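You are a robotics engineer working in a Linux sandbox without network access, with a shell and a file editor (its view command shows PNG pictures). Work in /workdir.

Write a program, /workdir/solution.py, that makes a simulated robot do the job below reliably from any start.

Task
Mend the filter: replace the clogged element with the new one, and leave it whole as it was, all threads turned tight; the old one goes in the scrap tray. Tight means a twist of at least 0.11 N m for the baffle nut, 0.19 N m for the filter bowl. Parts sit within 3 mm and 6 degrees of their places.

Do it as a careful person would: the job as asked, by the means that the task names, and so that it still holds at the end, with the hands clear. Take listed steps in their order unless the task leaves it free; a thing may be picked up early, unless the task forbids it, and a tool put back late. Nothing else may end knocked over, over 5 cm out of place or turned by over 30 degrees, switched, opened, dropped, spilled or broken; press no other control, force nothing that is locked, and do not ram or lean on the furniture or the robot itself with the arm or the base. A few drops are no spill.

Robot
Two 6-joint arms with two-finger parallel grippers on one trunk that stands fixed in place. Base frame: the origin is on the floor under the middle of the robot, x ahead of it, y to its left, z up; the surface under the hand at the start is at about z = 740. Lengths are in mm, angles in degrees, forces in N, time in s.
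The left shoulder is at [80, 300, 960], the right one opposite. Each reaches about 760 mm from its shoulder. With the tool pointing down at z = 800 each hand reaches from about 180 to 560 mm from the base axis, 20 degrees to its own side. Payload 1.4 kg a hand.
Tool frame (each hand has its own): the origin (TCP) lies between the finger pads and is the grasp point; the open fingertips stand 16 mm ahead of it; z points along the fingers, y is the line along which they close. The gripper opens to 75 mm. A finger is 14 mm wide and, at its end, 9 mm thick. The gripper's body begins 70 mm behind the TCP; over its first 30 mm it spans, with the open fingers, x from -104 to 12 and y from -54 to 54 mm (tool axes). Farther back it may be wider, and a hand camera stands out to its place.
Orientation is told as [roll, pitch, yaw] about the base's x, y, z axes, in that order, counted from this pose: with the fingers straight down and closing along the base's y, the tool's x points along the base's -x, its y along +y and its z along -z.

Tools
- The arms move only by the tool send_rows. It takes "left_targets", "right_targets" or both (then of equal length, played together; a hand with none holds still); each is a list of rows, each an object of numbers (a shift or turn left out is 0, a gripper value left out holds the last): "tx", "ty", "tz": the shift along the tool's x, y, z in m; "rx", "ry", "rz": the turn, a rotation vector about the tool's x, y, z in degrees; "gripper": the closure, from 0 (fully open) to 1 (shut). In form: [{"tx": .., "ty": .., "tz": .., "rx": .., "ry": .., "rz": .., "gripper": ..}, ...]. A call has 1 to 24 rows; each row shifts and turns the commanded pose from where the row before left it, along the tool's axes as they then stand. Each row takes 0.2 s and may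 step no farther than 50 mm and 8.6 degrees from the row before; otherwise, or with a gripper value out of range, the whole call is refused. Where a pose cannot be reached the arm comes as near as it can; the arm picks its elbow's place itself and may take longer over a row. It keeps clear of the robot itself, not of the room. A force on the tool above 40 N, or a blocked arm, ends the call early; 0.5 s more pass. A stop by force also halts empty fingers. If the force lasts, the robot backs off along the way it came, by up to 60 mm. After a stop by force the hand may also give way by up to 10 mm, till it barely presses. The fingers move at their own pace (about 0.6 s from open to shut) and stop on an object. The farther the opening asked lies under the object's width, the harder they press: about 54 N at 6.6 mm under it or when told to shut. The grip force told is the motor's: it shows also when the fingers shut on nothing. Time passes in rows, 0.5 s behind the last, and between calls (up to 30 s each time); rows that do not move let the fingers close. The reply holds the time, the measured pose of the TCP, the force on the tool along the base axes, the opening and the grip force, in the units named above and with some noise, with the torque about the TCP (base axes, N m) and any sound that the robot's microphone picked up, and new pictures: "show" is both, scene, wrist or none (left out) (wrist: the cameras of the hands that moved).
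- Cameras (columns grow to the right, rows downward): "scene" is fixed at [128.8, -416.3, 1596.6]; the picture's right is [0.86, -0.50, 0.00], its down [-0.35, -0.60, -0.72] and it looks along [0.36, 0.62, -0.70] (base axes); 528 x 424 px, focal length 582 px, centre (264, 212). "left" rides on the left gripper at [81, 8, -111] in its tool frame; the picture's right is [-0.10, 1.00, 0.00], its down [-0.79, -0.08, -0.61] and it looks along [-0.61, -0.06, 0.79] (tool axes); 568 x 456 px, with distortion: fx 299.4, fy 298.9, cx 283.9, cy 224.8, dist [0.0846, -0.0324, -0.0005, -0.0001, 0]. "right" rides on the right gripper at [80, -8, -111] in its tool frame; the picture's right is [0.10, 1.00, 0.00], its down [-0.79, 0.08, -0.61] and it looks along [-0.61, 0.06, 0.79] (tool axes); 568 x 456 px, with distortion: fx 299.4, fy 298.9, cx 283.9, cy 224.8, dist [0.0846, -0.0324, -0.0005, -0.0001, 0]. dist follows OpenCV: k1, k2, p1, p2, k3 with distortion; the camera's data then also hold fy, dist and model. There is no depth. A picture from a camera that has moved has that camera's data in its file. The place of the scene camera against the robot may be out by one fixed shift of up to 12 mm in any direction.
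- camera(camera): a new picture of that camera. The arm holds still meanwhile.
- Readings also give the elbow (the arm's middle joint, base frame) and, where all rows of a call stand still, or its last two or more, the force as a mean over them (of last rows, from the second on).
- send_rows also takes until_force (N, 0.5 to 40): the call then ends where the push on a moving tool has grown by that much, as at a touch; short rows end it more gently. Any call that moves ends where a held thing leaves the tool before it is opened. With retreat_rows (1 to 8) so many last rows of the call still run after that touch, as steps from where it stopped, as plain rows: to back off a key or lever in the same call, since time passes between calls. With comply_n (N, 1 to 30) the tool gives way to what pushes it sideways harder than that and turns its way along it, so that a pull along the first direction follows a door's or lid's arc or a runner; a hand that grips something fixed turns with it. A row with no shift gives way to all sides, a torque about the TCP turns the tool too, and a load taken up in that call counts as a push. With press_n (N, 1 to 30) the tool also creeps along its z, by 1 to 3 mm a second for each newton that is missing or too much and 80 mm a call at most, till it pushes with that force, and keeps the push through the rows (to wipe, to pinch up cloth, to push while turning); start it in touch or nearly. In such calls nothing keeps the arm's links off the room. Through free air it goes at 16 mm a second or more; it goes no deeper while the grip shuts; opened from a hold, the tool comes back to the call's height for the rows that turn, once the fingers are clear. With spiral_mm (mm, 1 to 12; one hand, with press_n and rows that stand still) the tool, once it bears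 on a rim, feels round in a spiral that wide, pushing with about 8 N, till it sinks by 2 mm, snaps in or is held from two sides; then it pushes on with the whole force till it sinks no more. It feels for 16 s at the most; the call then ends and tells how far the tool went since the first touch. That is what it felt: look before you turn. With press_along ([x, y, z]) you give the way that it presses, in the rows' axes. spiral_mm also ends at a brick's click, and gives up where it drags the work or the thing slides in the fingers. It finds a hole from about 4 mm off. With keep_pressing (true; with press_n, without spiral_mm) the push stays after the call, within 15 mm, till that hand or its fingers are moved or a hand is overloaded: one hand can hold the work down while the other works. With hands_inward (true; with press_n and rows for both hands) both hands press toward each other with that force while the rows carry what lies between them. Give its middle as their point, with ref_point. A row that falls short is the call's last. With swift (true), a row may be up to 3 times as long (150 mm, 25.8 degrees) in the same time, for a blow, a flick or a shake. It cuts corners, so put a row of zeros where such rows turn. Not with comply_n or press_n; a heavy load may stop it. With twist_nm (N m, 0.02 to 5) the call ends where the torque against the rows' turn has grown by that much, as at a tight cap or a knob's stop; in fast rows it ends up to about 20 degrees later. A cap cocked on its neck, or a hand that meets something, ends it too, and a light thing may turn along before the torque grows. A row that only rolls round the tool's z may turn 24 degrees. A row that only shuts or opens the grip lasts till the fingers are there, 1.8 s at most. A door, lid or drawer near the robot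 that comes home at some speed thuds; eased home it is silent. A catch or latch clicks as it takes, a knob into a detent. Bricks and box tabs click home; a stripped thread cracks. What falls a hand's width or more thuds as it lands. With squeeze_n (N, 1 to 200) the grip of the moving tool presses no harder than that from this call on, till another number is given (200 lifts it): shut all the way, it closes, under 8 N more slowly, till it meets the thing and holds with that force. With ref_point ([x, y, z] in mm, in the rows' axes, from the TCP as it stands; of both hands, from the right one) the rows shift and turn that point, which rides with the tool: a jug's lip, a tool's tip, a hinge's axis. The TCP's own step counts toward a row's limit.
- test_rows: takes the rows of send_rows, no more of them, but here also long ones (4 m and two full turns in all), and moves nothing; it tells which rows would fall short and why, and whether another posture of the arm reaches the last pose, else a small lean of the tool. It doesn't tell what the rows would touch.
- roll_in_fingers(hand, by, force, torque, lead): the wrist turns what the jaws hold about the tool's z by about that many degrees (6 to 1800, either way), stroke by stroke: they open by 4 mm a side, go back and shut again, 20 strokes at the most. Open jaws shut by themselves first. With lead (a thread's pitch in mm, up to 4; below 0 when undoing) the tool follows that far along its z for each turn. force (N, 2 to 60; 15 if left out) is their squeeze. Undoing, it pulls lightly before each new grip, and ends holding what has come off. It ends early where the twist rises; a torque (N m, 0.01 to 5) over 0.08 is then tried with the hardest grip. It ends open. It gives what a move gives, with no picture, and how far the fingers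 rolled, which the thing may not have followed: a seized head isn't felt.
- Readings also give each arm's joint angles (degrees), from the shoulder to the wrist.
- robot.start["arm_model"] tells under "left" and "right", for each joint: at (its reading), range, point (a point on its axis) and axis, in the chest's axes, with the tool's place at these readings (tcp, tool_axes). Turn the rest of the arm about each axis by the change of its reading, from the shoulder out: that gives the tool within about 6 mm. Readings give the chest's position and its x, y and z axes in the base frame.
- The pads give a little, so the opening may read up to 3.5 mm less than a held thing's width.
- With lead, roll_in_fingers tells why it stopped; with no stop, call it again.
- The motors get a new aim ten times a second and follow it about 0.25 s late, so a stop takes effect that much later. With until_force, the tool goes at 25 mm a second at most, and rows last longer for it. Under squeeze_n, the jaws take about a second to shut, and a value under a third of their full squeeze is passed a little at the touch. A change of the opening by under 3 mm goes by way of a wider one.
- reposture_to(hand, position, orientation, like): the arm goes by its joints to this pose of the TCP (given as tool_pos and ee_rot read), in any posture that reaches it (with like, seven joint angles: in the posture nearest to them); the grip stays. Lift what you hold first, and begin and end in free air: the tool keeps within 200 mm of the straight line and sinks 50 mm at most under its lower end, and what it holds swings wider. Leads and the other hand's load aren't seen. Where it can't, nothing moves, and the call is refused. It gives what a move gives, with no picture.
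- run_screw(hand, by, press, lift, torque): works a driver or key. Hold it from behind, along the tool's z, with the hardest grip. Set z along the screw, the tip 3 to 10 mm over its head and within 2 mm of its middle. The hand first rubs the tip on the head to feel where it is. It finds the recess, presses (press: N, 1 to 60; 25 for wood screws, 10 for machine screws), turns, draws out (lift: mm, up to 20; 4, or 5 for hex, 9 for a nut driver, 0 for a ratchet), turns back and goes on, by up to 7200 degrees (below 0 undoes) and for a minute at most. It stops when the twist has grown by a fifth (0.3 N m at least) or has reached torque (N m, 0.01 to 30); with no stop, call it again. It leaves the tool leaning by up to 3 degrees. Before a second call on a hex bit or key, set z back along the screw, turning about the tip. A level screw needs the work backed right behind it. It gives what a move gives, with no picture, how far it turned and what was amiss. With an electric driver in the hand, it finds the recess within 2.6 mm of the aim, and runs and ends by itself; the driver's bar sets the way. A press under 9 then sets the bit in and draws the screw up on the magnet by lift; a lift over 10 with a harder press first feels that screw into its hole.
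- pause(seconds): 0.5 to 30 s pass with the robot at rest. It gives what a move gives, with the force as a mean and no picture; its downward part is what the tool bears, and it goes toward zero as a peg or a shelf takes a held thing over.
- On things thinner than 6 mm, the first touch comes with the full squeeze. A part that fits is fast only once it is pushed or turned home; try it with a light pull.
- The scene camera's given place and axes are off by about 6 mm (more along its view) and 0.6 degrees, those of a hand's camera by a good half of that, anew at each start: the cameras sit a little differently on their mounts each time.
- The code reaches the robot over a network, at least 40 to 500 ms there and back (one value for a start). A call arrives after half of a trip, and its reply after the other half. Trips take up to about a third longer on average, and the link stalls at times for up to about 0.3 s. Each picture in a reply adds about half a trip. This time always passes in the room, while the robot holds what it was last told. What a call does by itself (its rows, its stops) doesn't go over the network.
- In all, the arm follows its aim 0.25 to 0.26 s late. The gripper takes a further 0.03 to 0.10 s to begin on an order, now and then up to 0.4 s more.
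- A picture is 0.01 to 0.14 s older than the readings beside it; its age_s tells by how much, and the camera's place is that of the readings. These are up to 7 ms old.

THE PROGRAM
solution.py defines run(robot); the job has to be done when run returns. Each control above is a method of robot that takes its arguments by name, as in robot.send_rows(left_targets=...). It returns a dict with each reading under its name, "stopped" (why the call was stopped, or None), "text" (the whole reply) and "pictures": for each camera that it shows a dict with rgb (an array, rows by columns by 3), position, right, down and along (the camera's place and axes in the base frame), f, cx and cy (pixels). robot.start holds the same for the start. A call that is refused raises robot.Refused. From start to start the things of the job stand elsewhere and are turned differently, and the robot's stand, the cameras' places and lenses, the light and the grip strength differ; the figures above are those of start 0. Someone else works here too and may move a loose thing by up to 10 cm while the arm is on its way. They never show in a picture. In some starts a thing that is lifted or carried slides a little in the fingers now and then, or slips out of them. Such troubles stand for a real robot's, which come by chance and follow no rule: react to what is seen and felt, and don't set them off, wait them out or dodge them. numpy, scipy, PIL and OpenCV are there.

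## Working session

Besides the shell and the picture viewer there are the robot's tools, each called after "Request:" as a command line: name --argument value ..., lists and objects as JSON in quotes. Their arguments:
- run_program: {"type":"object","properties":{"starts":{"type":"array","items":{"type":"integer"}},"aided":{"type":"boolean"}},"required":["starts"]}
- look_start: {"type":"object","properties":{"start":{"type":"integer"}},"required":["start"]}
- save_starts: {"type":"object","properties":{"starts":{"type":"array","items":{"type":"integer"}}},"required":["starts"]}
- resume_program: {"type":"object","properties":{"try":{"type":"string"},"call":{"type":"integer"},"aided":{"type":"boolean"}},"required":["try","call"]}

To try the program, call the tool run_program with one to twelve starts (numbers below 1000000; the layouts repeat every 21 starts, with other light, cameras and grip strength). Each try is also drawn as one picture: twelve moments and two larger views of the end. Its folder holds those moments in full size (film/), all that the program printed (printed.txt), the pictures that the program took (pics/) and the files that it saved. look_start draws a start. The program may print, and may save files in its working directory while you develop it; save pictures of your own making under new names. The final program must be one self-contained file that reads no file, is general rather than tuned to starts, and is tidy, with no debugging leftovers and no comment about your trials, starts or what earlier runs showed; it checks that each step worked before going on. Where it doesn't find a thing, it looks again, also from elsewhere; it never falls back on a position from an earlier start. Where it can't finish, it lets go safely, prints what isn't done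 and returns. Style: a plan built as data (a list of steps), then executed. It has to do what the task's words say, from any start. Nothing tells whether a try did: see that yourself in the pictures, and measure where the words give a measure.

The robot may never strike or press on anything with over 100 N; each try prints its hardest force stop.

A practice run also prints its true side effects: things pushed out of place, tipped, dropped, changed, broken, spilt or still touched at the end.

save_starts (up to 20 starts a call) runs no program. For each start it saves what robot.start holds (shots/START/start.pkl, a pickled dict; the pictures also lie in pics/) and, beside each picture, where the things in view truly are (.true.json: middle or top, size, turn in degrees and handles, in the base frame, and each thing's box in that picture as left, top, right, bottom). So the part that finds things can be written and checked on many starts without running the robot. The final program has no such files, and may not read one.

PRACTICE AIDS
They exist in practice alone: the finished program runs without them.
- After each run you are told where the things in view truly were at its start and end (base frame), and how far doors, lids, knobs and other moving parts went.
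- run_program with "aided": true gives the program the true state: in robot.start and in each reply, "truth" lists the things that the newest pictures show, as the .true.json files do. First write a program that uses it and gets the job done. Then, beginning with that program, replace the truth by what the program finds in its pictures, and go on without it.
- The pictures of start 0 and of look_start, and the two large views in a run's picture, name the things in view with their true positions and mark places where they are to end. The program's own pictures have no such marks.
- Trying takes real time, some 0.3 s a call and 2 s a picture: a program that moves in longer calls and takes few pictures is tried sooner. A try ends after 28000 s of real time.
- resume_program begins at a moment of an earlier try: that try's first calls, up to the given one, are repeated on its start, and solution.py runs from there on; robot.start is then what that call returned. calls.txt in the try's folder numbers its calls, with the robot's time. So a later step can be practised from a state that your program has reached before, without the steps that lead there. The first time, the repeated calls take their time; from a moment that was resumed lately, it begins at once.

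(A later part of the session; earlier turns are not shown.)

```bash
cd /workdir && cat parts/p1_vision.py
```

```text
from contextlib import suppress
from dataclasses import dataclass, replace
from functools import cached_property
from itertools import product
from typing import Callable

import cv2
import numpy as np
from numpy.linalg import inv, norm
from scipy.spatial.transform import Rotation

TABLE = 740.0
REACH = 740.0  # no hand gets farther ahead
UP = np.array([0.0, 0.0, 1.0])
DOWN_TOOL = np.diag([-1.0, 1.0, -1.0])
LIGHT, RED, BLUE = np.eye(3)
WARM = RED - 0.5 * BLUE
ANY = np.zeros(3)


# ------------------------------------------------------------------ poses

def turn(vector):
    """Rotation matrix of a rotation vector in degrees."""
    return cv2.Rodrigues(np.radians(np.asarray(vector, float)))[0]


def turn_of(rotation):
    return np.degrees(Rotation.from_matrix(rotation).as_rotvec())


def frame(position=(0, 0, 0), rotation=np.eye(3)):
    pose = np.eye(4)
    pose[:3, :3], pose[:3, 3] = rotation, position
    return pose


def apply(pose, points):
    return np.asarray(points, float) @ pose[:3, :3].T + pose[:3, 3]


def shifted(pose, twist):
    """The pose moved by twist[:3] and turned on the spot by twist[3:], in the outer axes."""
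    twist = np.r_[twist, np.zeros(6 - len(twist))]
    return frame(pose[:3, 3] + twist[:3], turn(twist[3:]) @ pose[:3, :3])


def gap(start, goal):
    """The twist that takes one pose to another."""
    return np.r_[goal[:3, 3] - start[:3, 3], turn_of(goal[:3, :3] @ start[:3, :3].T)]


def heading(vector):
    return np.degrees(np.arctan2(vector[1], vector[0]))


def level(angle):
    return np.array([np.cos(np.radians(angle)), np.sin(np.radians(angle)), 0.0])


def wrapped(angle):
    return (angle + 180) % 360 - 180


def apart(one, other):
    """Level distance between points."""
    return norm((one - other)[..., :2], axis=-1)


def is_upright(pose):
    return pose[2, 2] > 0.7


def tool_at(point, yaw, tilt):
    """Tool pose whose fingers lean from straight down by tilt toward the heading yaw."""
    return frame(point, turn([0, 0, yaw]) @ turn([0, -tilt, 0]) @ DOWN_TOOL)


def yaw_of(tool):
    return heading(-tool[:3, 0])


def tilt_of(tool):
    return np.degrees(np.arctan2(-tool[2, 0], -tool[2, 2]))


# ------------------------------------------------------------------ edges and pictures
# An edge sample has four rows: point, tangent, outward direction, and the mix of the
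# channels LIGHT, RED and BLUE that rises outward (ANY: a change of any kind will do).

def rise(change, mix):
    """How much a change of the channels looks like the edge that the mix describes."""
    return np.where(mix.any(-1), (change * mix).sum(-1), norm(change * [1, 2, 1.5], axis=-1) - 1.5)


def line(start, end, outward, mix, count):
    start, end = np.array(start, float), np.array(end, float)
    edges = np.zeros((count, 4, 3))
    edges[:, 0] = start + np.outer((np.arange(count) + 0.5) / count, end - start)
    edges[:, 1], edges[:, 2], edges[:, 3] = (end - start) / norm(end - start), outward, mix
    return edges


def arc(radius, z, middle, half, outward, mix, count):
    """Part of a circle round the z axis; outward is given as (radial, axial)."""
    radial = np.array([level(middle + half * (2 * (i + 0.5) / count - 1)) for i in range(count)])
    edges = np.zeros((count, 4, 3))
    edges[:, 0], edges[:, 1] = radius * radial + z * UP, np.cross(UP, radial)
    edges[:, 2], edges[:, 3] = outward[0] * radial + outward[1] * UP, mix
    return edges


def flanks(eye, radius, low, high, mix, count):
    """The two straight outlines of a cylinder round the z axis."""
    half = np.degrees(np.arccos(min(radius / max(norm(eye[:2]), 1e-6), 0.99)))
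    sides = [level(heading(eye) + sign * half) for sign in (-1, 1)]
    return np.concatenate([line(radius * u + low * UP, radius * u + high * UP, u, mix, count) for u in sides])


def drum(radius, low, high):
    return np.array([radius * level(a) + z * UP for a in range(0, 360, 20) for z in (low, high)])


def block(half_x, half_y, low, high):
    return np.array([(i * half_x, j * half_y, z) for i in (-1, 1) for j in (-1, 1) for z in (low, high)], float)


def carried(pose, edges):
    edges = edges.copy()
    edges[:, :3] = edges[:, :3] @ pose[:3, :3].T
    edges[:, 0] += pose[:3, 3]
    return edges


def placed(outline, pose):
    """The outline of a thing that is set at this pose."""
    return lambda eye: [(carried(pose, edges), []) for edges, _ in outline(apply(inv(pose), eye))]


class Shot:
    """One picture: its lens, its pose, and the part of it that the hand hides."""

    def __init__(self, picture):
        self.rgb = np.asarray(picture["rgb"])
        r, g, b = np.moveaxis(self.rgb.astype(np.float32), 2, 0)
        self.channels = cv2.GaussianBlur(np.dstack([(r + g + b) / 3, r - g, b - (r + g) / 2]), (0, 0), 0.6)
        self.focal = np.array([picture["f"], picture.get("fy", picture["f"])])
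        self.centre = np.array([picture["cx"], picture["cy"]])
        self.dist = np.array(picture.get("dist", np.zeros(5)), float)
        self.size = np.array(self.rgb.shape[1::-1])
        u, _, vt = np.linalg.svd(np.array([picture["right"], picture["down"], picture["along"]]).T)
        self.pose = frame(picture["position"], u @ vt)
        self.hidden = np.zeros(self.rgb.shape[:2], np.uint8)

    def project(self, points):
        """Pixels of points given in the camera's frame."""
        xy = points[..., :2] / np.maximum(points[..., 2:], 1)
        r2 = np.minimum((xy ** 2).sum(-1, keepdims=True), 2.5)
        k1, k2, skew = self.dist[0], self.dist[1], self.dist[[3, 2]]
        xy = xy * (1 + k1 * r2 + k2 * r2 ** 2 + 2 * (xy @ skew)[..., None]) + r2 * skew
        return xy * self.focal + self.centre

    def sample(self, pixels):
        pixels = pixels.astype(np.float32)
        return cv2.remap(self.channels, pixels[..., 0], pixels[..., 1], cv2.INTER_LINEAR,
                         borderMode=cv2.BORDER_REPLICATE)

    def cover(self, solids, grow=2):
        """Mask of convex solids given in the camera's frame."""
        mask = np.zeros(self.rgb.shape[:2], np.uint8)
        for solid in solids:
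            hull = cv2.convexHull(np.round(self.project(solid)).clip(-3000, 3000).astype(np.int32))
            cv2.fillConvexPoly(mask, hull, 1)
            if grow:
                cv2.polylines(mask, [hull], True, 1, 2 * grow)
        return mask

    def shows(self, points, mask):
        pixels = np.round(self.project(points)).astype(int)
        inside = ((pixels >= 3) & (pixels < self.size - 3)).all(-1) & (points[..., 2] > 20)
        pixels = pixels.clip(0, self.size - 1)
        return inside & (mask[pixels[..., 1], pixels[..., 0]] == 0)

    def visible(self, view, layers):
        """Of layers [(edges, solids in front of them)], the samples that can be seen."""
        return np.concatenate([
            edges[self.shows(apply(view, edges[:, 0]), self.hidden | self.cover([apply(view, s) for s in solids]))]
            for edges, solids in layers])

    @cached_property
    def surfaces(self):
        """Masks of the brown table, of white paper and of the red tray."""
        light, red, blue = np.moveaxis(cv2.GaussianBlur(self.channels, (0, 0), 1.2), 2, 0)
        red, blue = red / (light + 1), blue / (light + 1)
        brownish = (red > 0.03) & (red < 0.4) & (blue < -0.17) & (blue > -0.55) & (light > 40) & (self.hidden == 0)
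        if brownish.sum() < 1000:
            return dict(table=brownish, paper=brownish & False, tray=red > 0.55)
        bright, warm = np.median(light[brownish]), red - np.median(red[brownish])
        cool = blue - np.median(blue[brownish])
        return dict(table=(np.hypot(warm, cool) < 0.075) & (light > 0.3 * bright),
                    paper=(np.hypot(warm + 0.15, cool - 0.2) < 0.1) & (light > bright), tray=red > 0.55)

    def marks(self, points, mask):
        """Which points of the room lie in the mask, and which can be seen at all."""
        points = apply(inv(self.pose), points)
        return self.shows(points, self.hidden | ~mask), self.shows(points, self.hidden)

    def bare_round(self, spots, radius):
        """Whether bare table or tray shows round the near side of the spots."""
        toward = (self.pose[:3, 3] - spots) * [1, 1, 0]
        toward /= norm(toward, axis=-1, keepdims=True)
        ring = np.array([spots + radius * toward @ turn(angle * UP) for angle in range(-90, 91, 15)])
        bare, seen = self.marks(ring, self.surfaces["table"] | self.surfaces["tray"])
        return bare.sum(0) >= 0.5 * seen.sum(0)

    def hide(self, solids):
        """Leaves out of account what these solids of the room cover."""
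        self.hidden |= self.cover([apply(inv(self.pose), solid) for solid in solids])

    def normals(self, edges):
        pixels = self.project(edges[:, 0])
        tangent = self.project(edges[:, 0] + 0.2 * edges[:, 1]) - pixels
        outward = self.project(edges[:, 0] + 0.2 * edges[:, 2]) - pixels
        normal = tangent[:, ::-1] * [1, -1] / (norm(tangent, axis=1, keepdims=True) + 1e-9)
        return pixels, normal * np.where((normal * outward).sum(1) < 0, -1, 1)[:, None]

    def steps(self, pixels, normal, mix, span):
        """Offset and height of the best step in the picture along each normal."""
        offsets = np.arange(-span - 1, span + 1.01, 0.5)
        ray = pixels[:, None] + normal[:, None] * offsets[:, None]
        along = (normal[:, ::-1] * [1, -1])[:, None]
        colours = sum(self.sample(ray + k * along) for k in (-1, 0, 1)) / 3
        shade = np.clip(colours[..., 0].mean(1, keepdims=True) / 120, 0.5, 1)
        slope = rise(colours[:, 2:] - colours[:, :-2], mix[:, None]) / shade
        before, here, after = slope[:, :-2], slope[:, 1:-1], slope[:, 2:]
        offsets = offsets[2:-2]
        merit = np.where((here >= before) & (here > after), here, 0) * np.exp(-0.5 * (offsets / span) ** 2)
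        best = np.arange(len(merit)), merit.argmax(1)
        a, b, c = before[best], here[best], after[best]
        found = merit.max(1) > 0
        fine = np.where(found, 0.25 * (a - c) / np.minimum(a - 2 * b + c, -1e-6), 0)
        return offsets[best[1]] + fine, np.where(found, b, 0)


class Fit:
    """The pose of an edge model in a picture.

    outline(eye) gives the model's layers as seen from eye; view(x) gives its pose in the
    camera for the unknowns x, which are expected at zero with the given covariance.
    """

    def __init__(self, shot, outline, view, covariance, reach=0, tries=3):
        self.shot, self.outline, self.view = shot, outline, view
        self.prior = inv(covariance)
        self.x, self.information = np.zeros(len(covariance)), np.zeros_like(covariance)
        self.share, self.count, self.merit = 0.0, 0, -np.inf
        for x in self.guesses(reach, tries):
            self.refine(x)

    def linearise(self, x):
        view = self.view(x)
        edges = self.shot.visible(view, self.outline(inv(view)[:3, 3]))
        pixels, normal = self.shot.normals(carried(view, edges))
        moved = [self.shot.project(apply(self.view(x + 0.01 * step), edges[:, 0])) for step in np.eye(len(x))]
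        return edges, pixels, normal, (np.stack(moved, -1) - pixels[..., None]) / 0.01

    def guesses(self, reach, tries):
        """Starting values: zero, and the best shifts of the whole outline within reach pixels."""
        zero = np.zeros(len(self.x))
        edges, pixels, normal, motion = self.linearise(zero)
        if not reach or len(edges) < 8:
            return [zero]
        ticks = np.arange(-reach, reach + 0.1, 2.0)
        shifts = np.stack(np.meshgrid(ticks, ticks), -1).reshape(-1, 1, 2)
        contrast = self.shot.sample(pixels + shifts + 2 * normal) - self.shot.sample(pixels + shifts - 2 * normal)
        merit = rise(contrast, edges[:, 3]).clip(-15, 15).mean(1)
        motion = motion.reshape(-1, len(zero))
        guesses = [zero]
        for _ in range(tries):
            shift = shifts[merit.argmax(), 0]
            merit[norm(shifts[:, 0] - shift, axis=1) < 7] = -np.inf
            guesses.append(np.linalg.solve(motion.T @ motion / len(edges) + self.prior,
                                           motion.T @ np.tile(shift, len(edges)) / len(edges)))
        return guesses

    def refine(self, x):
        for span in (7, 5, 3.5, 2.5, 2, 2):
            edges, pixels, normal, motion = self.linearise(x)
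            if len(edges) < 8:
                return
            offset, height = self.shot.steps(pixels, normal, edges[:, 3], span)
            jacobian = np.einsum("ijk,ij->ik", motion, normal)
            step = np.zeros(len(x))
            for _ in range(3):
                miss = offset - jacobian @ step
                weight = np.clip((height - 1) / 3, 0, 1) / (1 + (3 * miss / span) ** 2) / 0.8 ** 2
                information = jacobian.T @ (jacobian * weight[:, None])
                step = np.linalg.solve(information + self.prior, jacobian.T @ (weight * offset) - self.prior @ x)
            x = x + step
        good = (np.abs(miss) < 0.9) & (height > 1.5)
        merit = (np.clip(height / 5, 0, 1) * np.exp(-miss ** 2)).mean() - 0.004 * x @ self.prior @ x
        if merit > self.merit:
            self.x, self.information, self.merit = x, information, merit
            self.share, self.count = good.mean(), good.sum()
            self.debug = pixels, pixels + normal * offset[:, None], good


def fit_near(shot, outline, pose, spread, reach=14):
    """Fits an outline to a thing expected at pose; spread is the expected error in the thing's own axes."""
    fit = Fit(shot, outline, lambda x: inv(shot.pose) @ pose @ frame(x[:3], turn(x[3:])), np.diag(spread) ** 2, reach)
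    fit.pose = shot.pose @ fit.view(fit.x)
    note_fit("near", fit)
    return fit


def likely_spots(shot, outline, count, room=None):
    """The places on the table where an outline, with its x axis away from the camera, best matches the picture.

    With room, only those count that have bare ground that far from them.
    """
    eye = shot.pose[:3, 3]
    pixels = np.stack(np.meshgrid(*[np.arange(0.0, size, 3) for size in shot.size]), -1).reshape(-1, 1, 2)
    flat = cv2.undistortPoints((pixels - shot.centre) / shot.focal, np.eye(3), shot.dist)[:, 0]
    rays = np.c_[flat, np.ones(len(flat))] @ shot.pose[:3, :3].T
    rays = rays[(rays[:, 2] < -0.3 * norm(rays, axis=1)) & (norm(rays[:, :2], axis=1) > 0.05)]
    spots = eye + rays * (TABLE - eye[2]) / rays[:, 2:]
    away = rays * [1, 1, 0] / norm(rays[:, :2], axis=1, keepdims=True)
    axes = np.stack([away, np.cross(UP, away), 0 * away + UP], 1)
    edges = np.concatenate([layer for layer, _ in outline(np.array([-200, 0, eye[2] - TABLE]))])[::2]
    wanted = shot.marks(spots + np.median(edges[:, 0], 0) @ axes, ~shot.surfaces["table"])[0] & (spots[:, 0] < REACH)
    if room:
        wanted &= shot.bare_round(spots, room)
    if not wanted.any():
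        return []
    spots, axes = spots[wanted], axes[wanted] @ shot.pose[:3, :3]
    points = apply(inv(shot.pose), spots)[:, None] + edges[:, 0] @ axes
    outward = edges[:, 2] @ axes * points[..., 2:] * 2 / shot.focal[0]
    contrast = shot.sample(shot.project(points + outward)) - shot.sample(shot.project(points - outward))
    merit = (rise(contrast, edges[:, 3]).clip(-10, 20) * shot.shows(points, shot.hidden)).mean(1)
    best = []
    while len(best) < count and merit.max() > 7:
        best.append(spots[merit.argmax()])
        merit[apart(spots, best[-1]) < 30] = 0
    return best
```

```bash
cd /workdir && cat parts/p2_arm.py
```

```text
# ------------------------------------------------------------------ the hand

CAMERA = np.array([81.0, 0.0, -118.0])
EASY_TILT = 12.0  # midway between the leans at which the body and the camera come down to the table


class Trouble(Exception):
    """A step did not work."""


def finger_outline(width):
    edges = []
    for s in (-1, 1):
        def at(x, thickness, z):
            return x, s * (width / 2 + thickness), z
        edges += [line(at(6.6, 3.23, 12.5), at(6.6, 7.35, -10.7), (0, s, 0), LIGHT, 10),
                  line(at(6.6, 8.27, -13.65), at(6.6, 19.97, -41.7), (0, s, 0), LIGHT, 12),
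                  line(at(-13.4, 0.84, 10.5), at(-23.5, 0.84, -3), (0, -s, 0), LIGHT, 6),
                  line(at(-23.5, 0.84, -3), at(-37.3, 0.84, -25), (0, -s, 0), LIGHT, 8),
                  line(at(6.6, 0.5, 15), at(6.6, 2, 15), UP, LIGHT, 3)]
    return [(np.concatenate(edges), [])]


def hand_solids(width):
    """Fingers and body as convex solids in the tool's frame."""
    tip = [(7, 0, 15), (7, 3, 15), (-8, 0, 16), (-8, 3, 16), (7, 8, -12), (7, 0, -12), (-29, 0, -12)]
    root = [(7, 0, -12), (7, 8, -12), (-29, 0, -12), (7, 25, -51), (7, 27, -60), (7, 0, -60), (-55, 0, -60),
            (-55, 27, -60)]
    fingers = [(np.array(part) + [0, width / 2, 0]) * [1, s, 1] for part in (tip, root) for s in (-1, 1)]
    return fingers + [block(56, 56, -100, -56) - [44, 0, 0]]


def hand_balls(width):
    """Balls (x, y, z, radius) round the fingers, the body and the camera."""
    half = width / 2
    fingers = [(x, s * (half + y), z, r) for x, y, z, r in ((0, 2, 10, 7), (-6, 3, -4, 12), (-12, 6, -25, 18),
                                                            (-22, 10, -48, 24)) for s in (-1, 1)]
    body = [(x, y, -80, 28) for x in (-80, -46, -14) for y in (-30, 30)] + [(-44, 0, -130, 50), (-44, 0, -190, 50)]
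    return np.array(fingers + body + [(30, 0, -125, 30), (*CAMERA, 35)], float)


def row(pose, twist):
    shift, rotation = twist.reshape(2, 3) @ pose[:3, :3]
    return dict(zip(("tx", "ty", "tz", "rx", "ry", "rz"), np.r_[shift / 1000, rotation].tolist()))


class Arm:
    """One arm: its kinematics, the error of its readings, and moves that allow for its friction."""

    STIFFNESS = np.radians([80.0, 80.0, 80.0, 10.0, 10.0, 10.0])  # N m per degree
    BAND = np.array([0.2, 1.25, 0.85, 0.65, 0.6, 0.5])
    FINE = np.array([0.04, 0.05, 0.06, 0.12, 0.12, 0.2])
    SCALE = np.array([1, 1, 1, 3.5, 3.5, 3.5])
    MARGIN, STRAIGHT = 7.0, 28.0
    TRIMMERS = [1, 3, 4]

    def __init__(self, robot, side):
        self.robot, self.side, self.outward = robot, side, 1 if side == "left" else -1
        start = robot.start
        model = start["arm_model"][side]
        real = self.real = norm(model["axis"], axis=1) > 0.5
        chest = frame(start["chest position"], np.array(start["chest axes"]).T)
        self.zero = np.array(model["at"])[real]
        self.limits = np.array(model["range"])[real] + [self.MARGIN, -self.MARGIN]
        self.pivots = apply(chest, np.array(model["point"])[real])
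        self.axes = np.array(model["axis"])[real] @ chest[:3, :3].T
        self.axes /= norm(self.axes, axis=1, keepdims=True)
        self.rest = self.aim = self.told(start)
        self.q = self.aim_q = self.zero
        self.load, self.grip, self.grip_seen = None, np.eye(4), True
        self.error = np.zeros(18)
        self.doubt = np.diag(np.r_[np.full(6, 0.5), 8, 8, 6, 2.5, 2.5, 2.5, 1.5, 1.5, 1.5, 1.5, 1.5, 1.5] ** 2)
        self.seen_q = self.zero
        self.mount = self.told_mount = inv(self.rest) @ Shot(start["pictures"][side]).pose
        self.mount_share = 0.7
        self.read(start)

    def told(self, reply):
        lean = Rotation.from_euler("xyz", reply[self.side + "_ee_rot"], degrees=True).as_matrix()
        return frame(reply[self.side + "_tool_pos"], lean @ DOWN_TOOL)

    def read(self, reply):
        self.reply = reply
        q = np.array(reply[self.side + "_joint angles"])[self.real]
        pose, jacobian = self.forward(q)
        self.q = q + self.step(jacobian, gap(pose, self.told(reply)), 16)
        self.width = reply[self.side + "_width"]

    def forward(self, q):
        """The tool's pose by the motors, and its twist per degree of each joint."""
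        chain, axes, pivots = np.eye(4), [], []
        for axis, pivot, angle in zip(self.axes, self.pivots, q - self.zero):
            axes.append(chain[:3, :3] @ axis)
            pivots.append(apply(chain, pivot))
            rotation = turn(axis * angle)
            chain = chain @ frame(pivot - rotation @ pivot, rotation)
        pose = chain @ self.rest
        return pose, np.c_[np.radians(np.cross(axes, pose[:3, 3] - np.array(pivots))), axes].T

    def error_basis(self, q):
        """The reading's error is made of joint offsets, a twist fixed in the room and one fixed in the tool."""
        pose, jacobian = self.forward(q)
        return pose, jacobian, np.c_[jacobian, np.eye(6), np.kron(np.eye(2), pose[:3, :3])]

    def true_forward(self, q):
        pose, jacobian, basis = self.error_basis(q)
        return shifted(pose, basis @ self.error), jacobian

    @property
    def pose(self):
        return self.true_forward(self.q)[0]

    def step(self, jacobian, miss, damping):
        jacobian = self.SCALE[:, None] * jacobian
        return np.linalg.solve(jacobian.T @ jacobian + damping * np.eye(6), jacobian.T @ (self.SCALE * miss))

    def joints(self, goal, q):
        """The joint angles near q that truly give the pose, or None."""
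        for _ in range(30):
            pose, jacobian = self.true_forward(q)
            miss = gap(pose, goal)
            if norm(self.SCALE * miss) < 0.02:
                return q if q[2] > self.STRAIGHT else None
            step = self.step(jacobian, miss, 0.01)
            q = (q + step * min(1, 25 / np.abs(step).max())).clip(*self.limits.T)
        return None

    def reaches(self, poses):
        q = self.zero
        for pose in poses:
            q = self.joints(pose, q)
            if q is None:
                return False
        return True

    def keeps_clear(self, poses):
        """Asks the robot whether the arm gets through the poses without meeting the robot itself."""
        aim, q, rows = self.aim, self.zero, []
        for pose in poses:
            q = self.joints(pose, q)
            if q is None:
                return False
            rows.append(row(aim, gap(aim, self.forward(q)[0])))
            aim = self.forward(q)[0]
        text = self.robot.test_rows(**{self.side + "_targets": rows})["text"]
        note_text(text)
        return "would meet" not in text

    def radial(self, point):
        return heading(point - self.pivots[0])

    @property
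    def twist(self):
        """The torque about the upright that acts on the tool."""
        return self.reply[self.side + "_ft_torque"][2]

    def call(self, rows, wait=0, **options):
        rows = rows + [{"tx": 0.0} for _ in range(wait)]
        for first in range(0, len(rows), 24):
            self.read(self.robot.send_rows(**{self.side + "_targets": rows[first:first + 24]}, **options))
            note(self, self.reply)
            if self.reply["stopped"]:
                raise Trouble(f"the {self.side} arm stopped: {self.reply['stopped']}")
            if "out of reach" in self.reply["text"]:
                raise Trouble(f"the {self.side} arm fell short")
            if self.load and self.width < self.load.width - 7:
                raise Trouble(f"the {self.load.name} slipped out of the fingers")

    def sync(self):
        """Makes the motors' aim known, by setting it to where the tool is."""
        self.aim, self.aim_q = self.told(self.reply), self.q
        self.read(self.robot.reposture_to(hand=self.side, position=self.reply[self.side + "_tool_pos"],
                                          orientation=self.reply[self.side + "_ee_rot"],
                                          like=self.reply[self.side + "_joint angles"]))
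        note(self, self.reply)

    def rows_to(self, q):
        """Rows that take the motors' aim to these joint angles."""
        twist = gap(self.aim, self.forward(q)[0])
        count = int(max(norm(twist[:3]) / 48, norm(twist[3:]) / 8.5)) + 1
        rows = []
        for _ in range(count):
            rows.append(row(self.aim, twist / count))
            self.aim = shifted(self.aim, twist / count)
        self.aim_q = q
        return rows

    def lean(self, q, force):
        """How far the aims must lie beyond q for the tool to push with this force."""
        return np.degrees(self.forward(q)[1][:3].T @ force) / 1000 / self.STIFFNESS

    def follow(self, poses, wait=2, push=0.0, jaws=None, squeeze=200):
        """Eases the joints and sets the jaws, then moves through the poses, pushing down with push newtons.

        Each joint's aim leads it by its friction.
        """
        path, skipped = [self.q], 0
        for pose in poses:
            q = self.joints(pose, path[-1])
            if q is None:
                skipped += 1
            else:
                path, skipped = path + list(np.linspace(path[-1], q, skipped + 2)[1:]), 0
        if skipped:
            raise Trouble(f"a pose is out of the {self.side} arm's reach")
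        rows = [] if jaws is None else self.rows_to(self.q) + [{"gripper": 1 - jaws / 75}]
        sense, run = np.zeros(6), np.zeros(6)
        for before, q in zip(path, path[1:]):
            step = q - before
            run = np.where(run * step > 0, run + step, step)
            sense = np.where(np.abs(run) > self.FINE, np.sign(run), 0.5 * sense)
            rows += self.rows_to(q + sense * self.BAND + self.lean(q, -push * UP))
        self.call(rows, wait, **({} if jaws is None else {"squeeze_n": squeeze}))

    def move(self, *goals, speed=25.0, **options):
        """Moves along straight lines from goal to goal; speed is the length of a row."""
        poses = [self.pose]
        for goal in goals:
            start, twist = poses[-1], gap(poses[-1], goal)
            count = int(max(norm(twist[:3]) / speed, norm(twist[3:]) / 7.3)) + 1
            poses += [shifted(start, twist * (i + 1) / count) for i in range(count)]
        self.follow(poses[1:], **options)

    def trim(self, point, goal, within=0.35, tries=5):
        """Brings a point of the tool to the goal by three joints, while friction holds the others."""
        breakaway = {sense: 0.85 * sense * self.BAND for sense in (-1, 1)}
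        for _ in range(tries):
            pose, jacobian = self.true_forward(self.q)
            here = apply(pose, point)
            lead = self.aim_q - self.q
            if norm((goal - here) * [1, 1, 0.4]) < within or np.abs(lead).max() > 2.5:
                break
            for sense in (-1, 1):
                breakaway[sense] = np.where(sense * lead > 0.5 * self.BAND, lead, breakaway[sense])
            motion = jacobian[:3] + np.cross(np.radians(jacobian[3:].T), here - pose[:3, 3]).T
            step = np.zeros(6)
            step[self.TRIMMERS] = np.linalg.solve(motion[:, self.TRIMMERS], goal - here)
            lead = np.where(step > 0, breakaway[1], breakaway[-1]) * (np.abs(step) > 0.5 * self.FINE)
            self.call(self.rows_to(self.q + step + lead), wait=1)

    def sink(self, depth):
        """Lowers the tool by the shoulder alone; what stops it early is pressed on softly."""
        step = depth / -self.forward(self.q)[1][2, 1]
        self.call(self.rows_to(self.q + np.eye(6)[1] * (self.BAND[1] + step / 2))
                  + self.rows_to(self.q + np.eye(6)[1] * (self.BAND[1] + step)), wait=2)

    def jaws(self, width, squeeze=200):
        self.follow([], wait=1, jaws=width, squeeze=squeeze)

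    # ---- what the fingers hold

    def take_up(self, part, pose):
        """Notes the pose of the part in the fingers; of two like ends, the one easier to raise counts as its top."""
        grip = inv(self.pose) @ pose
        if part.reversible and abs(tilt_of(inv(grip)) - EASY_TILT) > 90:
            grip = grip @ frame(part.height * UP, turn([0, 180, 0]))
        self.grip = grip @ frame(rotation=turn((heading(grip[1]) - 90) * UP))
        self.load, self.grip_seen = part, True

    def let_go(self, width):
        self.load = None
        self.jaws(width)

    @property
    def foot(self):
        return (self.pose @ self.grip)[:3, 3]

    @property
    def grips_well(self):
        """Whether the part lies in the fingers about as a good grasp leaves it."""
        tool = inv(self.grip)
        return self.grip_seen and 12 < tilt_of(tool) < 46 and norm(tool[:3, 3] - self.load.hold * UP) < 13

    def holding_at(self, foot, yaw, lean=0):
        """The tool's pose at which the held part stands on the spot, leaning up to so far to spare the wrist."""
        upright = tilt_of(inv(self.grip))
        lean = np.clip(upright - EASY_TILT, -lean, lean)
        rotation = tool_at(foot, yaw, upright - lean)[:3, :3]
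        on_edge = self.load.radius * abs(np.sin(np.radians(lean))) * UP
        return frame(foot + on_edge - rotation @ self.grip[:3, 3], rotation)

    def load_solids(self):
        return [apply(self.pose @ self.grip, self.load.solid)] if self.load else []

    def check_grip(self, shot, firm):
        """Finds how the part lies in the fingers: where it was, near there, or slid down and swung round."""
        def fits(poses, spread, reach):
            return [fit_near(shot, self.load.outline, pose, spread, reach) for pose in poses]

        held = self.pose @ self.grip
        slid = (self.pose @ frame(rotation=turn([0, swing, 0])) @ inv(self.pose) @ shifted(held, -slide * UP)
                for slide in np.arange(0, 0.45 * self.load.height, 10) for swing in range(-60, 61, 20))
        searches = [([held], [0.5, 0.3, 0.5, 0.3, 0.5, 0.01], 0)] * firm
        for search in searches + [([held], [4, 1, 4, 1, 4, 0.01], 20), (slid, [5, 1, 5, 1, 8, 0.01], 14)]:
            fit = max(fits(*search), key=lambda fit: fit.merit)
            self.grip_seen = fit.share > 0.6 and fit.count > 15
            if self.grip_seen:
                self.grip = inv(self.pose) @ fit.pose
                return

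    # ---- the hand's camera

    def look(self, firm=False):
        """Takes a picture and checks the grip in it; firm expects that the held part has not shifted."""
        shot = Shot(self.robot.camera(camera=self.side)["pictures"][self.side])
        shot.pose = self.pose @ self.mount
        shot.hidden = shot.cover([apply(inv(self.mount), s) for s in hand_solids(self.width)], 3)
        note_shot(self, shot)
        if self.load:
            self.check_grip(shot, firm)
        return shot

    def find_fingers(self, shot):
        """Sets the camera's place on the hand from where the fingers show, unless they have shown more clearly."""
        hidden, shot.hidden = shot.hidden, np.zeros_like(shot.hidden)
        mount = self.told_mount
        fit = Fit(shot, lambda eye: finger_outline(self.width), lambda x: inv(mount @ frame(x[:3], turn(x[3:]))),
                  np.diag([2.5, 2.5, 5, 0.3, 0.3, 0.3]) ** 2, reach=20)
        shot.hidden = hidden
        note_fit("fingers", fit)
        if fit.share > self.mount_share:
            self.mount, self.mount_share = inv(fit.view(fit.x)), fit.share
            shot.pose = self.pose @ self.mount

    def locate(self, shot, outline, place, reach=14):
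        """Corrects the arm's readings from a picture of a fixed thing that stands at place."""
        pose, _, basis = self.error_basis(self.q)
        guess = shifted(pose, basis @ self.error)
        drift = min(np.abs(self.q - self.seen_q).max() / 40, 1.0)
        doubt = self.doubt.copy()
        doubt[:12, :12] += np.diag([0.12] * 6 + [0.6, 0.6, 0.6, 0.12, 0.12, 0.12]) ** 2 * (1 + 4 * drift)
        covariance = basis @ doubt @ basis.T
        fit = Fit(shot, outline, lambda x: inv(shifted(guess, x) @ self.mount) @ place, covariance, reach)
        note_fit("locate", fit)
        if fit.share < (0.65 if fit.count >= 22 else 0.85) or fit.count < 10:
            return False
        gain = doubt @ basis.T @ inv(covariance)
        self.error = self.error + gain @ fit.x
        self.doubt = doubt - gain @ (covariance - inv(fit.prior + fit.information)) @ gain.T
        self.seen_q = self.q
        shot.pose = self.pose @ self.mount
        return True
```

```bash
cd /workdir && cat parts/p3_models.py parts/p4_bench.py
```

```text
# ------------------------------------------------------------------ the things

TILT = 30.0  # lean of the fingers; it keeps the hand's body over the filter
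HEAD = [block(29, 29, 5, 57), block(34, 21, 5, 36), block(10, 50, 24, 44)]


def filter_outline(eye, cover=()):
    """The filter's plate, label and socket, less what solids cover; the origin is on the table under its axis."""
    plate = []
    for side, depth, half in ((0, 40, 60), (180, 40, 60), (90, 60, 40), (270, 60, 40)):
        out, along = level(side), level(side + 90) * (half - 2)
        if eye @ out > depth + 0.15 * eye[2]:
            plate.append(line(out * depth - along, out * depth + along, out, RED + 0.3 * LIGHT, int(half * 0.4)))
        else:
            top = out * depth + 4.8 * UP
            plate.append(line(top - along, top + along, out, RED, int(half * 0.4)))
    layers = [(np.concatenate(plate), HEAD + [drum(27, 55, 68), drum(17, 60, 112), *cover]),
              (arc(23.2, 67.4, heading(eye), 115, (1, 0), LIGHT, 30), [drum(13, 64, 96), *cover])]
    if -eye[0] - 28 > 0.3 * norm(eye - [-28, 0, 46]):
        label = [line((-28.4, -19, z), (-28.4, 19, z), s * UP, -LIGHT, 10) for z, s in ((41.1, -1), (51.7, 1))]
        label += [line((-28.4, s * 21.4, 42.5), (-28.4, s * 21.4, 50), (0, s, 0), -LIGHT, 4) for s in (-1, 1)]
        layers.append((np.concatenate(label), []))
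    return layers


def knob_edges(eye):
    front = heading(eye)
    return np.concatenate([flanks(eye, 5.5, 84, 91, LIGHT, 3), arc(5.5, 82.8, front, 50, (0, -1), LIGHT, 3),
                           arc(5.5, 91.9, front + 180, 50, (0, 1), LIGHT, 3)])


def bowl_outline(eye):
    """The bowl's blue ring and black knob; the origin is at its open end."""
    front = heading(eye)
    ring = [arc(26.15, 9.9, front, 70, (0, -1), -BLUE, 16), arc(23.7, 28.15, front, 70, (0, 1), -BLUE, 16),
            flanks(eye, 26.15, 12, 26, -BLUE, 6)]
    return [(np.concatenate(ring + [knob_edges(eye)]), [])]


def fallen_bowl_outline(eye):
    """The ring and the glass of a bowl that lies, and its knob if that shows."""
    front = heading(eye)
    edges = [arc(23.7 if out * (eye[2] - z) > 0 else 26.15, z, front, 60, (0, out), 0.5 * LIGHT - BLUE, 14)
             for z, out in ((9.9, -1), (28.15, 1))]
    edges += [flanks(eye, 26.15, 12, 26, ANY, 5), flanks(eye, 23.15, 36, 68, ANY, 6)]
    return [(np.concatenate(edges + [knob_edges(eye)] * int(eye[2] > 40)), [])]


def seated_bowl_outline(eye):
    return placed(bowl_outline, frame(BOWL.seat * UP))(eye)


def capped_outline(eye):
    """The filter with the bowl anywhere on its thread."""
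    return filter_outline(eye, [drum(27, 55, 156)]) + [(flanks(eye, 26.15, 75, 85, -BLUE, 6), [])]


def whole_outline(eye):
    return filter_outline(eye, [drum(27, 55, 142)]) + seated_bowl_outline(eye)


def shaded(eye):
    """Close to the camera a thing lies in the hand's shadow, and may be lighter or darker than its background."""
    return norm(eye) < 200


def nut_outline(eye):
    front, mix = heading(eye), ANY if shaded(eye) else LIGHT
    ends = [arc(15.3, z, front + 180 * (out * (eye[2] - z) > 0), 80, (1, out), mix, 20)
            for z, out in ((0, -1), (12.8, 1))]
    return [(np.concatenate(ends + [flanks(eye, 15.9, 2, 11, mix, 4)]), [])]


def tube_outline(near, far, wall, bore=True):
    """An element's outline: its wall, and the near and far rim and the bore of an end that shows."""
    def outline(eye):
        front, mixes = heading(eye), [ANY] * 3 if shaded(eye) else [near, far, wall]
        edges = [flanks(eye, 12.57, 3, 29, mixes[2], 6)]
        for z, out in ((0, -1), (32, 1)):
            if out * (eye[2] - z) > 0.15 * norm(eye):
                edges += [arc(12.57, z, front, 80, (1, 0), mixes[0], 11),
                          arc(12.57, z, front + 180, 100, (1, 0), mixes[1], 13)]
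                edges += [arc(8.4, z, front, 180, (1, 0), LIGHT, 8 if shaded(eye) else 16)] * bore
            else:
                edges.append(arc(12.57, z, front, 75, (1, out), mixes[2], 12))
        return [(np.concatenate(edges), [])]
    return outline


@dataclass(frozen=True)
class Thread:
    entry: float  # height of the part's foot where the thread begins
    pitch: float
    torque: float  # what it is tightened to, well above what the task asks


@dataclass(frozen=True)
class Part:
    name: str
    outline: Callable
    fallen_outline: Callable
    tone: tuple  # ranges of its lightness and its redness, against the table's
    radius: float
    height: float
    width: float  # between the fingers
    hold: float  # height of the grasp point over the foot
    squeeze: float
    seat: float  # height of the foot when it sits on the filter
    slack: float  # how much too high it may look once it has dropped in
    stages: tuple  # heights of the foot at which it is centred on its way down onto the filter
    thread: Thread = None
    reversible: bool = True  # its two ends are alike

    @property
    def opening(self):
        return min(self.width + 29, 75)

    @property
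    def solid(self):
        return drum(self.radius + 1, 0, self.height)

    def outline_at(self, pose):
        return placed(self.outline if is_upright(pose) else self.fallen_outline, pose)

    def lying(self, yaw):
        """The part's pose when it lies on its side over the origin, with its top toward the heading yaw."""
        return frame(self.radius * UP - self.height / 2 * level(yaw), turn(yaw * UP) @ turn([0, 90, 0]))

    def room(self, pose):
        """The radius of a circle on the table that stays clear of the part."""
        return apart(apply(pose, self.solid), self.spot_under(pose)).max() + 6

    def spot_under(self, pose):
        """The point of the surface under the part's middle."""
        solid = apply(pose, drum(self.radius, 0, self.height))
        return np.r_[solid[:, :2].mean(0), solid[:, 2].min()]

    def grasp(self, foot, yaw, tilt=TILT):
        """The tool's pose for gripping the part; its axis then runs through the fingers' tips."""
        return tool_at(foot + self.hold * UP - 0.1 * tilt * level(yaw), yaw, tilt)


BOWL = Part("bowl", bowl_outline, fallen_bowl_outline, tone=((0.2, 3), (-2, 0)),
            radius=26.3, height=92, width=46.3, hold=49, squeeze=28, seat=58, slack=1.6, stages=(116, 84, 70),
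            thread=Thread(entry=64, pitch=2, torque=0.45), reversible=False)
NUT = Part("baffle nut", nut_outline, nut_outline, tone=((0.1, 0.72), (-0.3, -0.05)),
           radius=15.9, height=12.7, width=31, hold=19.5, squeeze=25, seat=95.7, slack=1.1, stages=(112, 105),
           thread=Thread(entry=101.7, pitch=1, torque=0.3))
ELEMENT = Part("new element", tube_outline(-LIGHT, WARM - LIGHT, WARM), tube_outline(ANY, ANY, -LIGHT, bore=False),
               tone=((0.55, 4), (-0.3, 0.04)),
               radius=12.5, height=32, width=25, hold=26, squeeze=14, seat=63.7, slack=0.9, stages=(110, 80, 70))
CLOGGED = replace(ELEMENT, name="clogged element", outline=tube_outline(ANY, ANY, LIGHT),
                  fallen_outline=tube_outline(ANY, LIGHT, LIGHT, bore=False), tone=((0.15, 0.85), (0.04, 0.43)))


# ------------------------------------------------------------------ the bench

def disc(centre, radius):
    """Points that cover a level disc."""
    return np.array([centre + r * level(a) for r in np.linspace(3, radius, 5) for a in range(0, 360, 20)])


def shows_only(shot, surface, points):
    """Whether the picture shows nothing but this surface at the points."""
    marked, seen = shot.marks(points, shot.surfaces[surface])
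    return marked.sum() >= 0.9 * seen.sum()


def spot_filter(shot):
    """The whole filter's pose, if the picture shows it; a lean in the picture is the camera's own."""
    for spot in likely_spots(shot, seated_bowl_outline, 2):
        bowl = fit_near(shot, seated_bowl_outline, frame(spot), [8, 8, 1, 1, 1, 0.01], 6)
        if bowl.share > 0.8 and bowl.count > 35:
            spot = np.r_[bowl.pose[:2, 3], TABLE]
            yaws = heading(spot - shot.pose[:3, 3]) + np.arange(-90, 91, 10)
            fits = [fit_near(shot, whole_outline, frame(spot, turn(yaw * UP)), [5, 5, 4, 2, 2, 6], 0) for yaw in yaws]
            best = max(fits, key=lambda fit: fit.merit)
            if best.share > 0.75 and best.count > 70:
                eye = shot.pose[:3, 3]
                upright = frame(eye, turn(np.degrees(np.cross(best.pose[:3, 2], UP)))) @ frame(-eye) @ best.pose
                return frame(np.r_[upright[:2, 3], TABLE], turn(heading(upright[:3, 0]) * UP))
    return None


def resting(shot, part, pose, expected=True):
    """The fit of a part that the picture shows at rest near the pose, or None.

    Where it is expected, either a clear outline or bare ground round it will do; elsewhere it takes both.
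    """
    posture = frame(rotation=pose[:3, :3])
    spread = [8, 8, 4, 2, 2, 0.01] if is_upright(pose) else [8, 8, 4, 4, 4, 15]
    fit = fit_near(shot, part.outline_at(posture), frame(pose[:3, 3]), spread, 30)
    fit.pose = frame(fit.pose[:3, 3], turn(fit.x[5] * UP)) @ posture
    signs = fit.share > 0.75 and fit.count > 26, shot.bare_round(part.spot_under(fit.pose), part.room(pose))
    return fit if fit.share > 0.6 and fit.count > 24 and (any if expected else all)(signs) else None


def looks_like(shot, part, pose):
    """Whether what the picture shows at the pose has the part's tone near its foot and is no table near its top."""
    foot, top = (apply(pose, drum(0.4 * part.radius, z * part.height, (z + 0.2) * part.height)) for z in (0.2, 0.6))
    light, red, _ = np.median(shot.sample(shot.project(apply(inv(shot.pose), foot))[None])[0], 0)
    table = np.median(shot.channels[shot.surfaces["table"]], 0)
    tone = light / table[0], red / (light + 1) - table[1] / table[0]
    return (all(low < value < high for value, (low, high) in zip(tone, part.tone))
            and shot.marks(top, shot.surfaces["table"])[0].mean() < 0.35)


def spot_part(shot, part, fallen=False):
    """The part's pose, if the picture shows it standing or, where it may have fallen, lying."""
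    def candidates(posture):
        for spot in likely_spots(shot, part.outline_at(posture), 4 if is_upright(posture) else 2, part.room(posture)):
            away = frame(spot, turn(heading(spot - shot.pose[:3, 3]) * UP))
            fit = resting(shot, part, away @ posture, expected=False)
            if fit is not None and looks_like(shot, part, fit.pose):
                yield fit

    fits = list(candidates(np.eye(4)))
    if fallen and not any(fit.share > 0.9 for fit in fits):
        fits += [fit for yaw in range(0, 180 if part.reversible else 360, 30) for fit in candidates(part.lying(yaw))]
    return max(fits, key=lambda fit: fit.merit).pose if fits else None


class Bench:
    """A map of the table from above: where it is bare, and what stands on it."""

    CELL = 5.0
    TRAY = np.array([140.0, 110.0, 35.0])
    CHEST_FRONT, CHEST_TOP = 163.0, 128.0  # the plate that carries the arms

    def __init__(self):
        ticks = np.arange(0, 900, self.CELL), np.arange(-650, 650, self.CELL), [TABLE]
        self.cells = np.stack(np.meshgrid(*ticks, indexing="ij"), -1)[:, :, 0]
        self.bare = np.zeros(self.cells.shape[:2], bool)
        self.paper = np.zeros_like(self.bare)
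        self.filter = self.tray = None
        self.fitted = [CLOGGED, NUT, BOWL]
        self.scrapped = []
        self.spots = {}

    def mark(self, part, fitted):
        self.fitted = [other for other in self.fitted if other is not part] + [part] * fitted

    def add(self, shot):
        self.bare |= shot.marks(self.cells, shot.surfaces["table"])[0]
        behind = apply(inv(self.filter), self.cells)[..., 0] > 40
        self.paper |= behind & shot.marks(self.cells, shot.surfaces["paper"])[0]

    def update(self, shot):
        """Follows the parts on the table that have been moved."""
        for part, spot in self.spots.items():
            fit = resting(shot, part, frame(spot))
            pose = spot_part(shot, part) if fit is None else fit.pose if fit.share > 0.8 else None
            if pose is not None and apart(pose[:3, 3], spot) < 130:
                self.spots[part] = pose[:3, 3]

    def crowder(self, part):
        """A tall part that stands so close to this one that a hand coming down would brush it, or None."""
        tall = (other for other in self.spots if other.height > part.height + 40)
        return next((other for other in tall if apart(self.spots[other], self.spots[part]) < 92), None)

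    def spot_tray(self, shot):
        """The tray's pose, if the picture shows all of it: where both its foot and its rim look red."""
        red = shot.surfaces["tray"]
        layers = [shot.marks(self.cells + height * UP, red)[0] for height in (0, self.TRAY[2])]
        joined = cv2.dilate((layers[0] & layers[1]).astype(np.uint8), np.ones((3, 3)), iterations=4)
        count, labels = cv2.connectedComponents(joined)
        for label in range(1, count):
            points = self.cells[layers[0] & layers[1] & (labels == label)][:, :2]
            centre, size, yaw = cv2.minAreaRect(points.astype(np.float32))
            if size[0] < size[1]:
                size, yaw = size[::-1], yaw + 90
            note_text(f"tray? {centre} {size} {yaw} {len(points)}")
            if np.abs(size - self.TRAY[:2]).max() < 16 and len(points) > 200:
                return frame([*centre, TABLE], turn(yaw * UP))
        return None

    def in_tray(self, points, margin=0):
        return (np.abs(apply(inv(self.tray), points)[..., :2]) < self.TRAY[:2] / 2 + margin).all(-1)

    def round_filter(self, half_x, half_y):
        return (np.abs(apply(inv(self.filter), self.cells)[..., :2]) < [half_x, half_y]).all(-1)

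    def depth(self, mask):
        """How far each cell lies inside the mask."""
        return cv2.distanceTransform(mask.astype(np.uint8), cv2.DIST_L2, 5) * self.CELL

    def heights(self, but=None):
        """The height of what stands on each cell; the leaflet rises steeply from its edge."""
        paper = cv2.morphologyEx((self.paper & ~self.bare).astype(np.uint8), cv2.MORPH_OPEN, np.ones((9, 9)))
        paper = cv2.morphologyEx(paper, cv2.MORPH_CLOSE, np.ones((25, 25)))
        bare = cv2.morphologyEx(self.bare.astype(np.uint8), cv2.MORPH_OPEN, np.ones((5, 5)))
        heights = paper * np.minimum(4 * self.depth(bare == 0), 280)
        stack = max([104] + [part.seat + part.height for part in self.fitted])
        things = [(self.cells[..., 0] < self.CHEST_FRONT, self.CHEST_TOP),
                  (self.round_filter(40, 60), 6), (self.round_filter(36, 52), 45), (self.round_filter(29, 29), 68),
                  (apart(self.cells, self.filter[:3, 3]) < (27 if BOWL in self.fitted else 17), stack)]
        things += [(apart(self.cells, spot) < part.radius + 2, part.height)
                   for part, spot in self.spots.items() if part is not but]
        if self.tray is not None:
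            things.append((self.in_tray(self.cells, 3) & ~self.in_tray(self.cells, -4), self.TRAY[2]))
        for mask, height in things:
            heights = np.maximum(heights, mask * height)
        return heights

    def clearance(self, heights, poses, width):
        """The least gap left round the hand at these poses, and round its camera's line to the last one."""
        target, hand, balls = poses[-1][:3, 3], hand_balls(width), []
        for pose in poses:
            sight = np.linspace(apply(pose, CAMERA), target, 12)[2:-2]
            balls += [np.c_[apply(pose, hand[:, :3]), hand[:, 3]], np.c_[sight, np.full(len(sight), 4)]]
        balls = np.concatenate(balls)
        near = (heights > 0) & (apart(self.cells, target) < 260)
        above = np.maximum(balls[:, 2:3] - TABLE - heights[near], 0)
        gaps = np.hypot(apart(balls[:, None, :3], self.cells[near]), above).min(1, initial=1e3)
        gaps = np.where(balls[:, 3] > 25, np.minimum(gaps, balls[:, 2] - TABLE - 5), gaps)
        return (gaps - balls[:, 3]).min()

    def free_spots(self, part, shoulder):
        """Bare places to set a part down, first those that are roomy and near both the filter and the shoulder."""
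        room = self.depth(self.bare & (self.heights(part) == 0) & ~self.in_tray(self.cells)) - part.radius
        away = apart(self.cells, self.filter[:3, 3])
        others = [apart(self.cells, spot) for other, spot in self.spots.items() if other is not part]
        merit = np.minimum(room, 55) + 0.4 * np.min(others + [0 * room + 150], 0)
        merit -= 0.15 * away + 0.2 * np.abs(apart(self.cells, shoulder) - 400)
        merit -= np.maximum(self.CHEST_FRONT + 190 - self.cells[..., 0], 0)
        merit[(room < 20) | (away < 100 + 0.75 * part.height) | (away > 300)] = -np.inf
        spots = []
        while merit.max() > -np.inf and len(spots) < 40:
            spots.append(self.cells[np.unravel_index(merit.argmax(), merit.shape)])
            merit[apart(self.cells, spots[-1]) < 30] = -np.inf
        return spots
```

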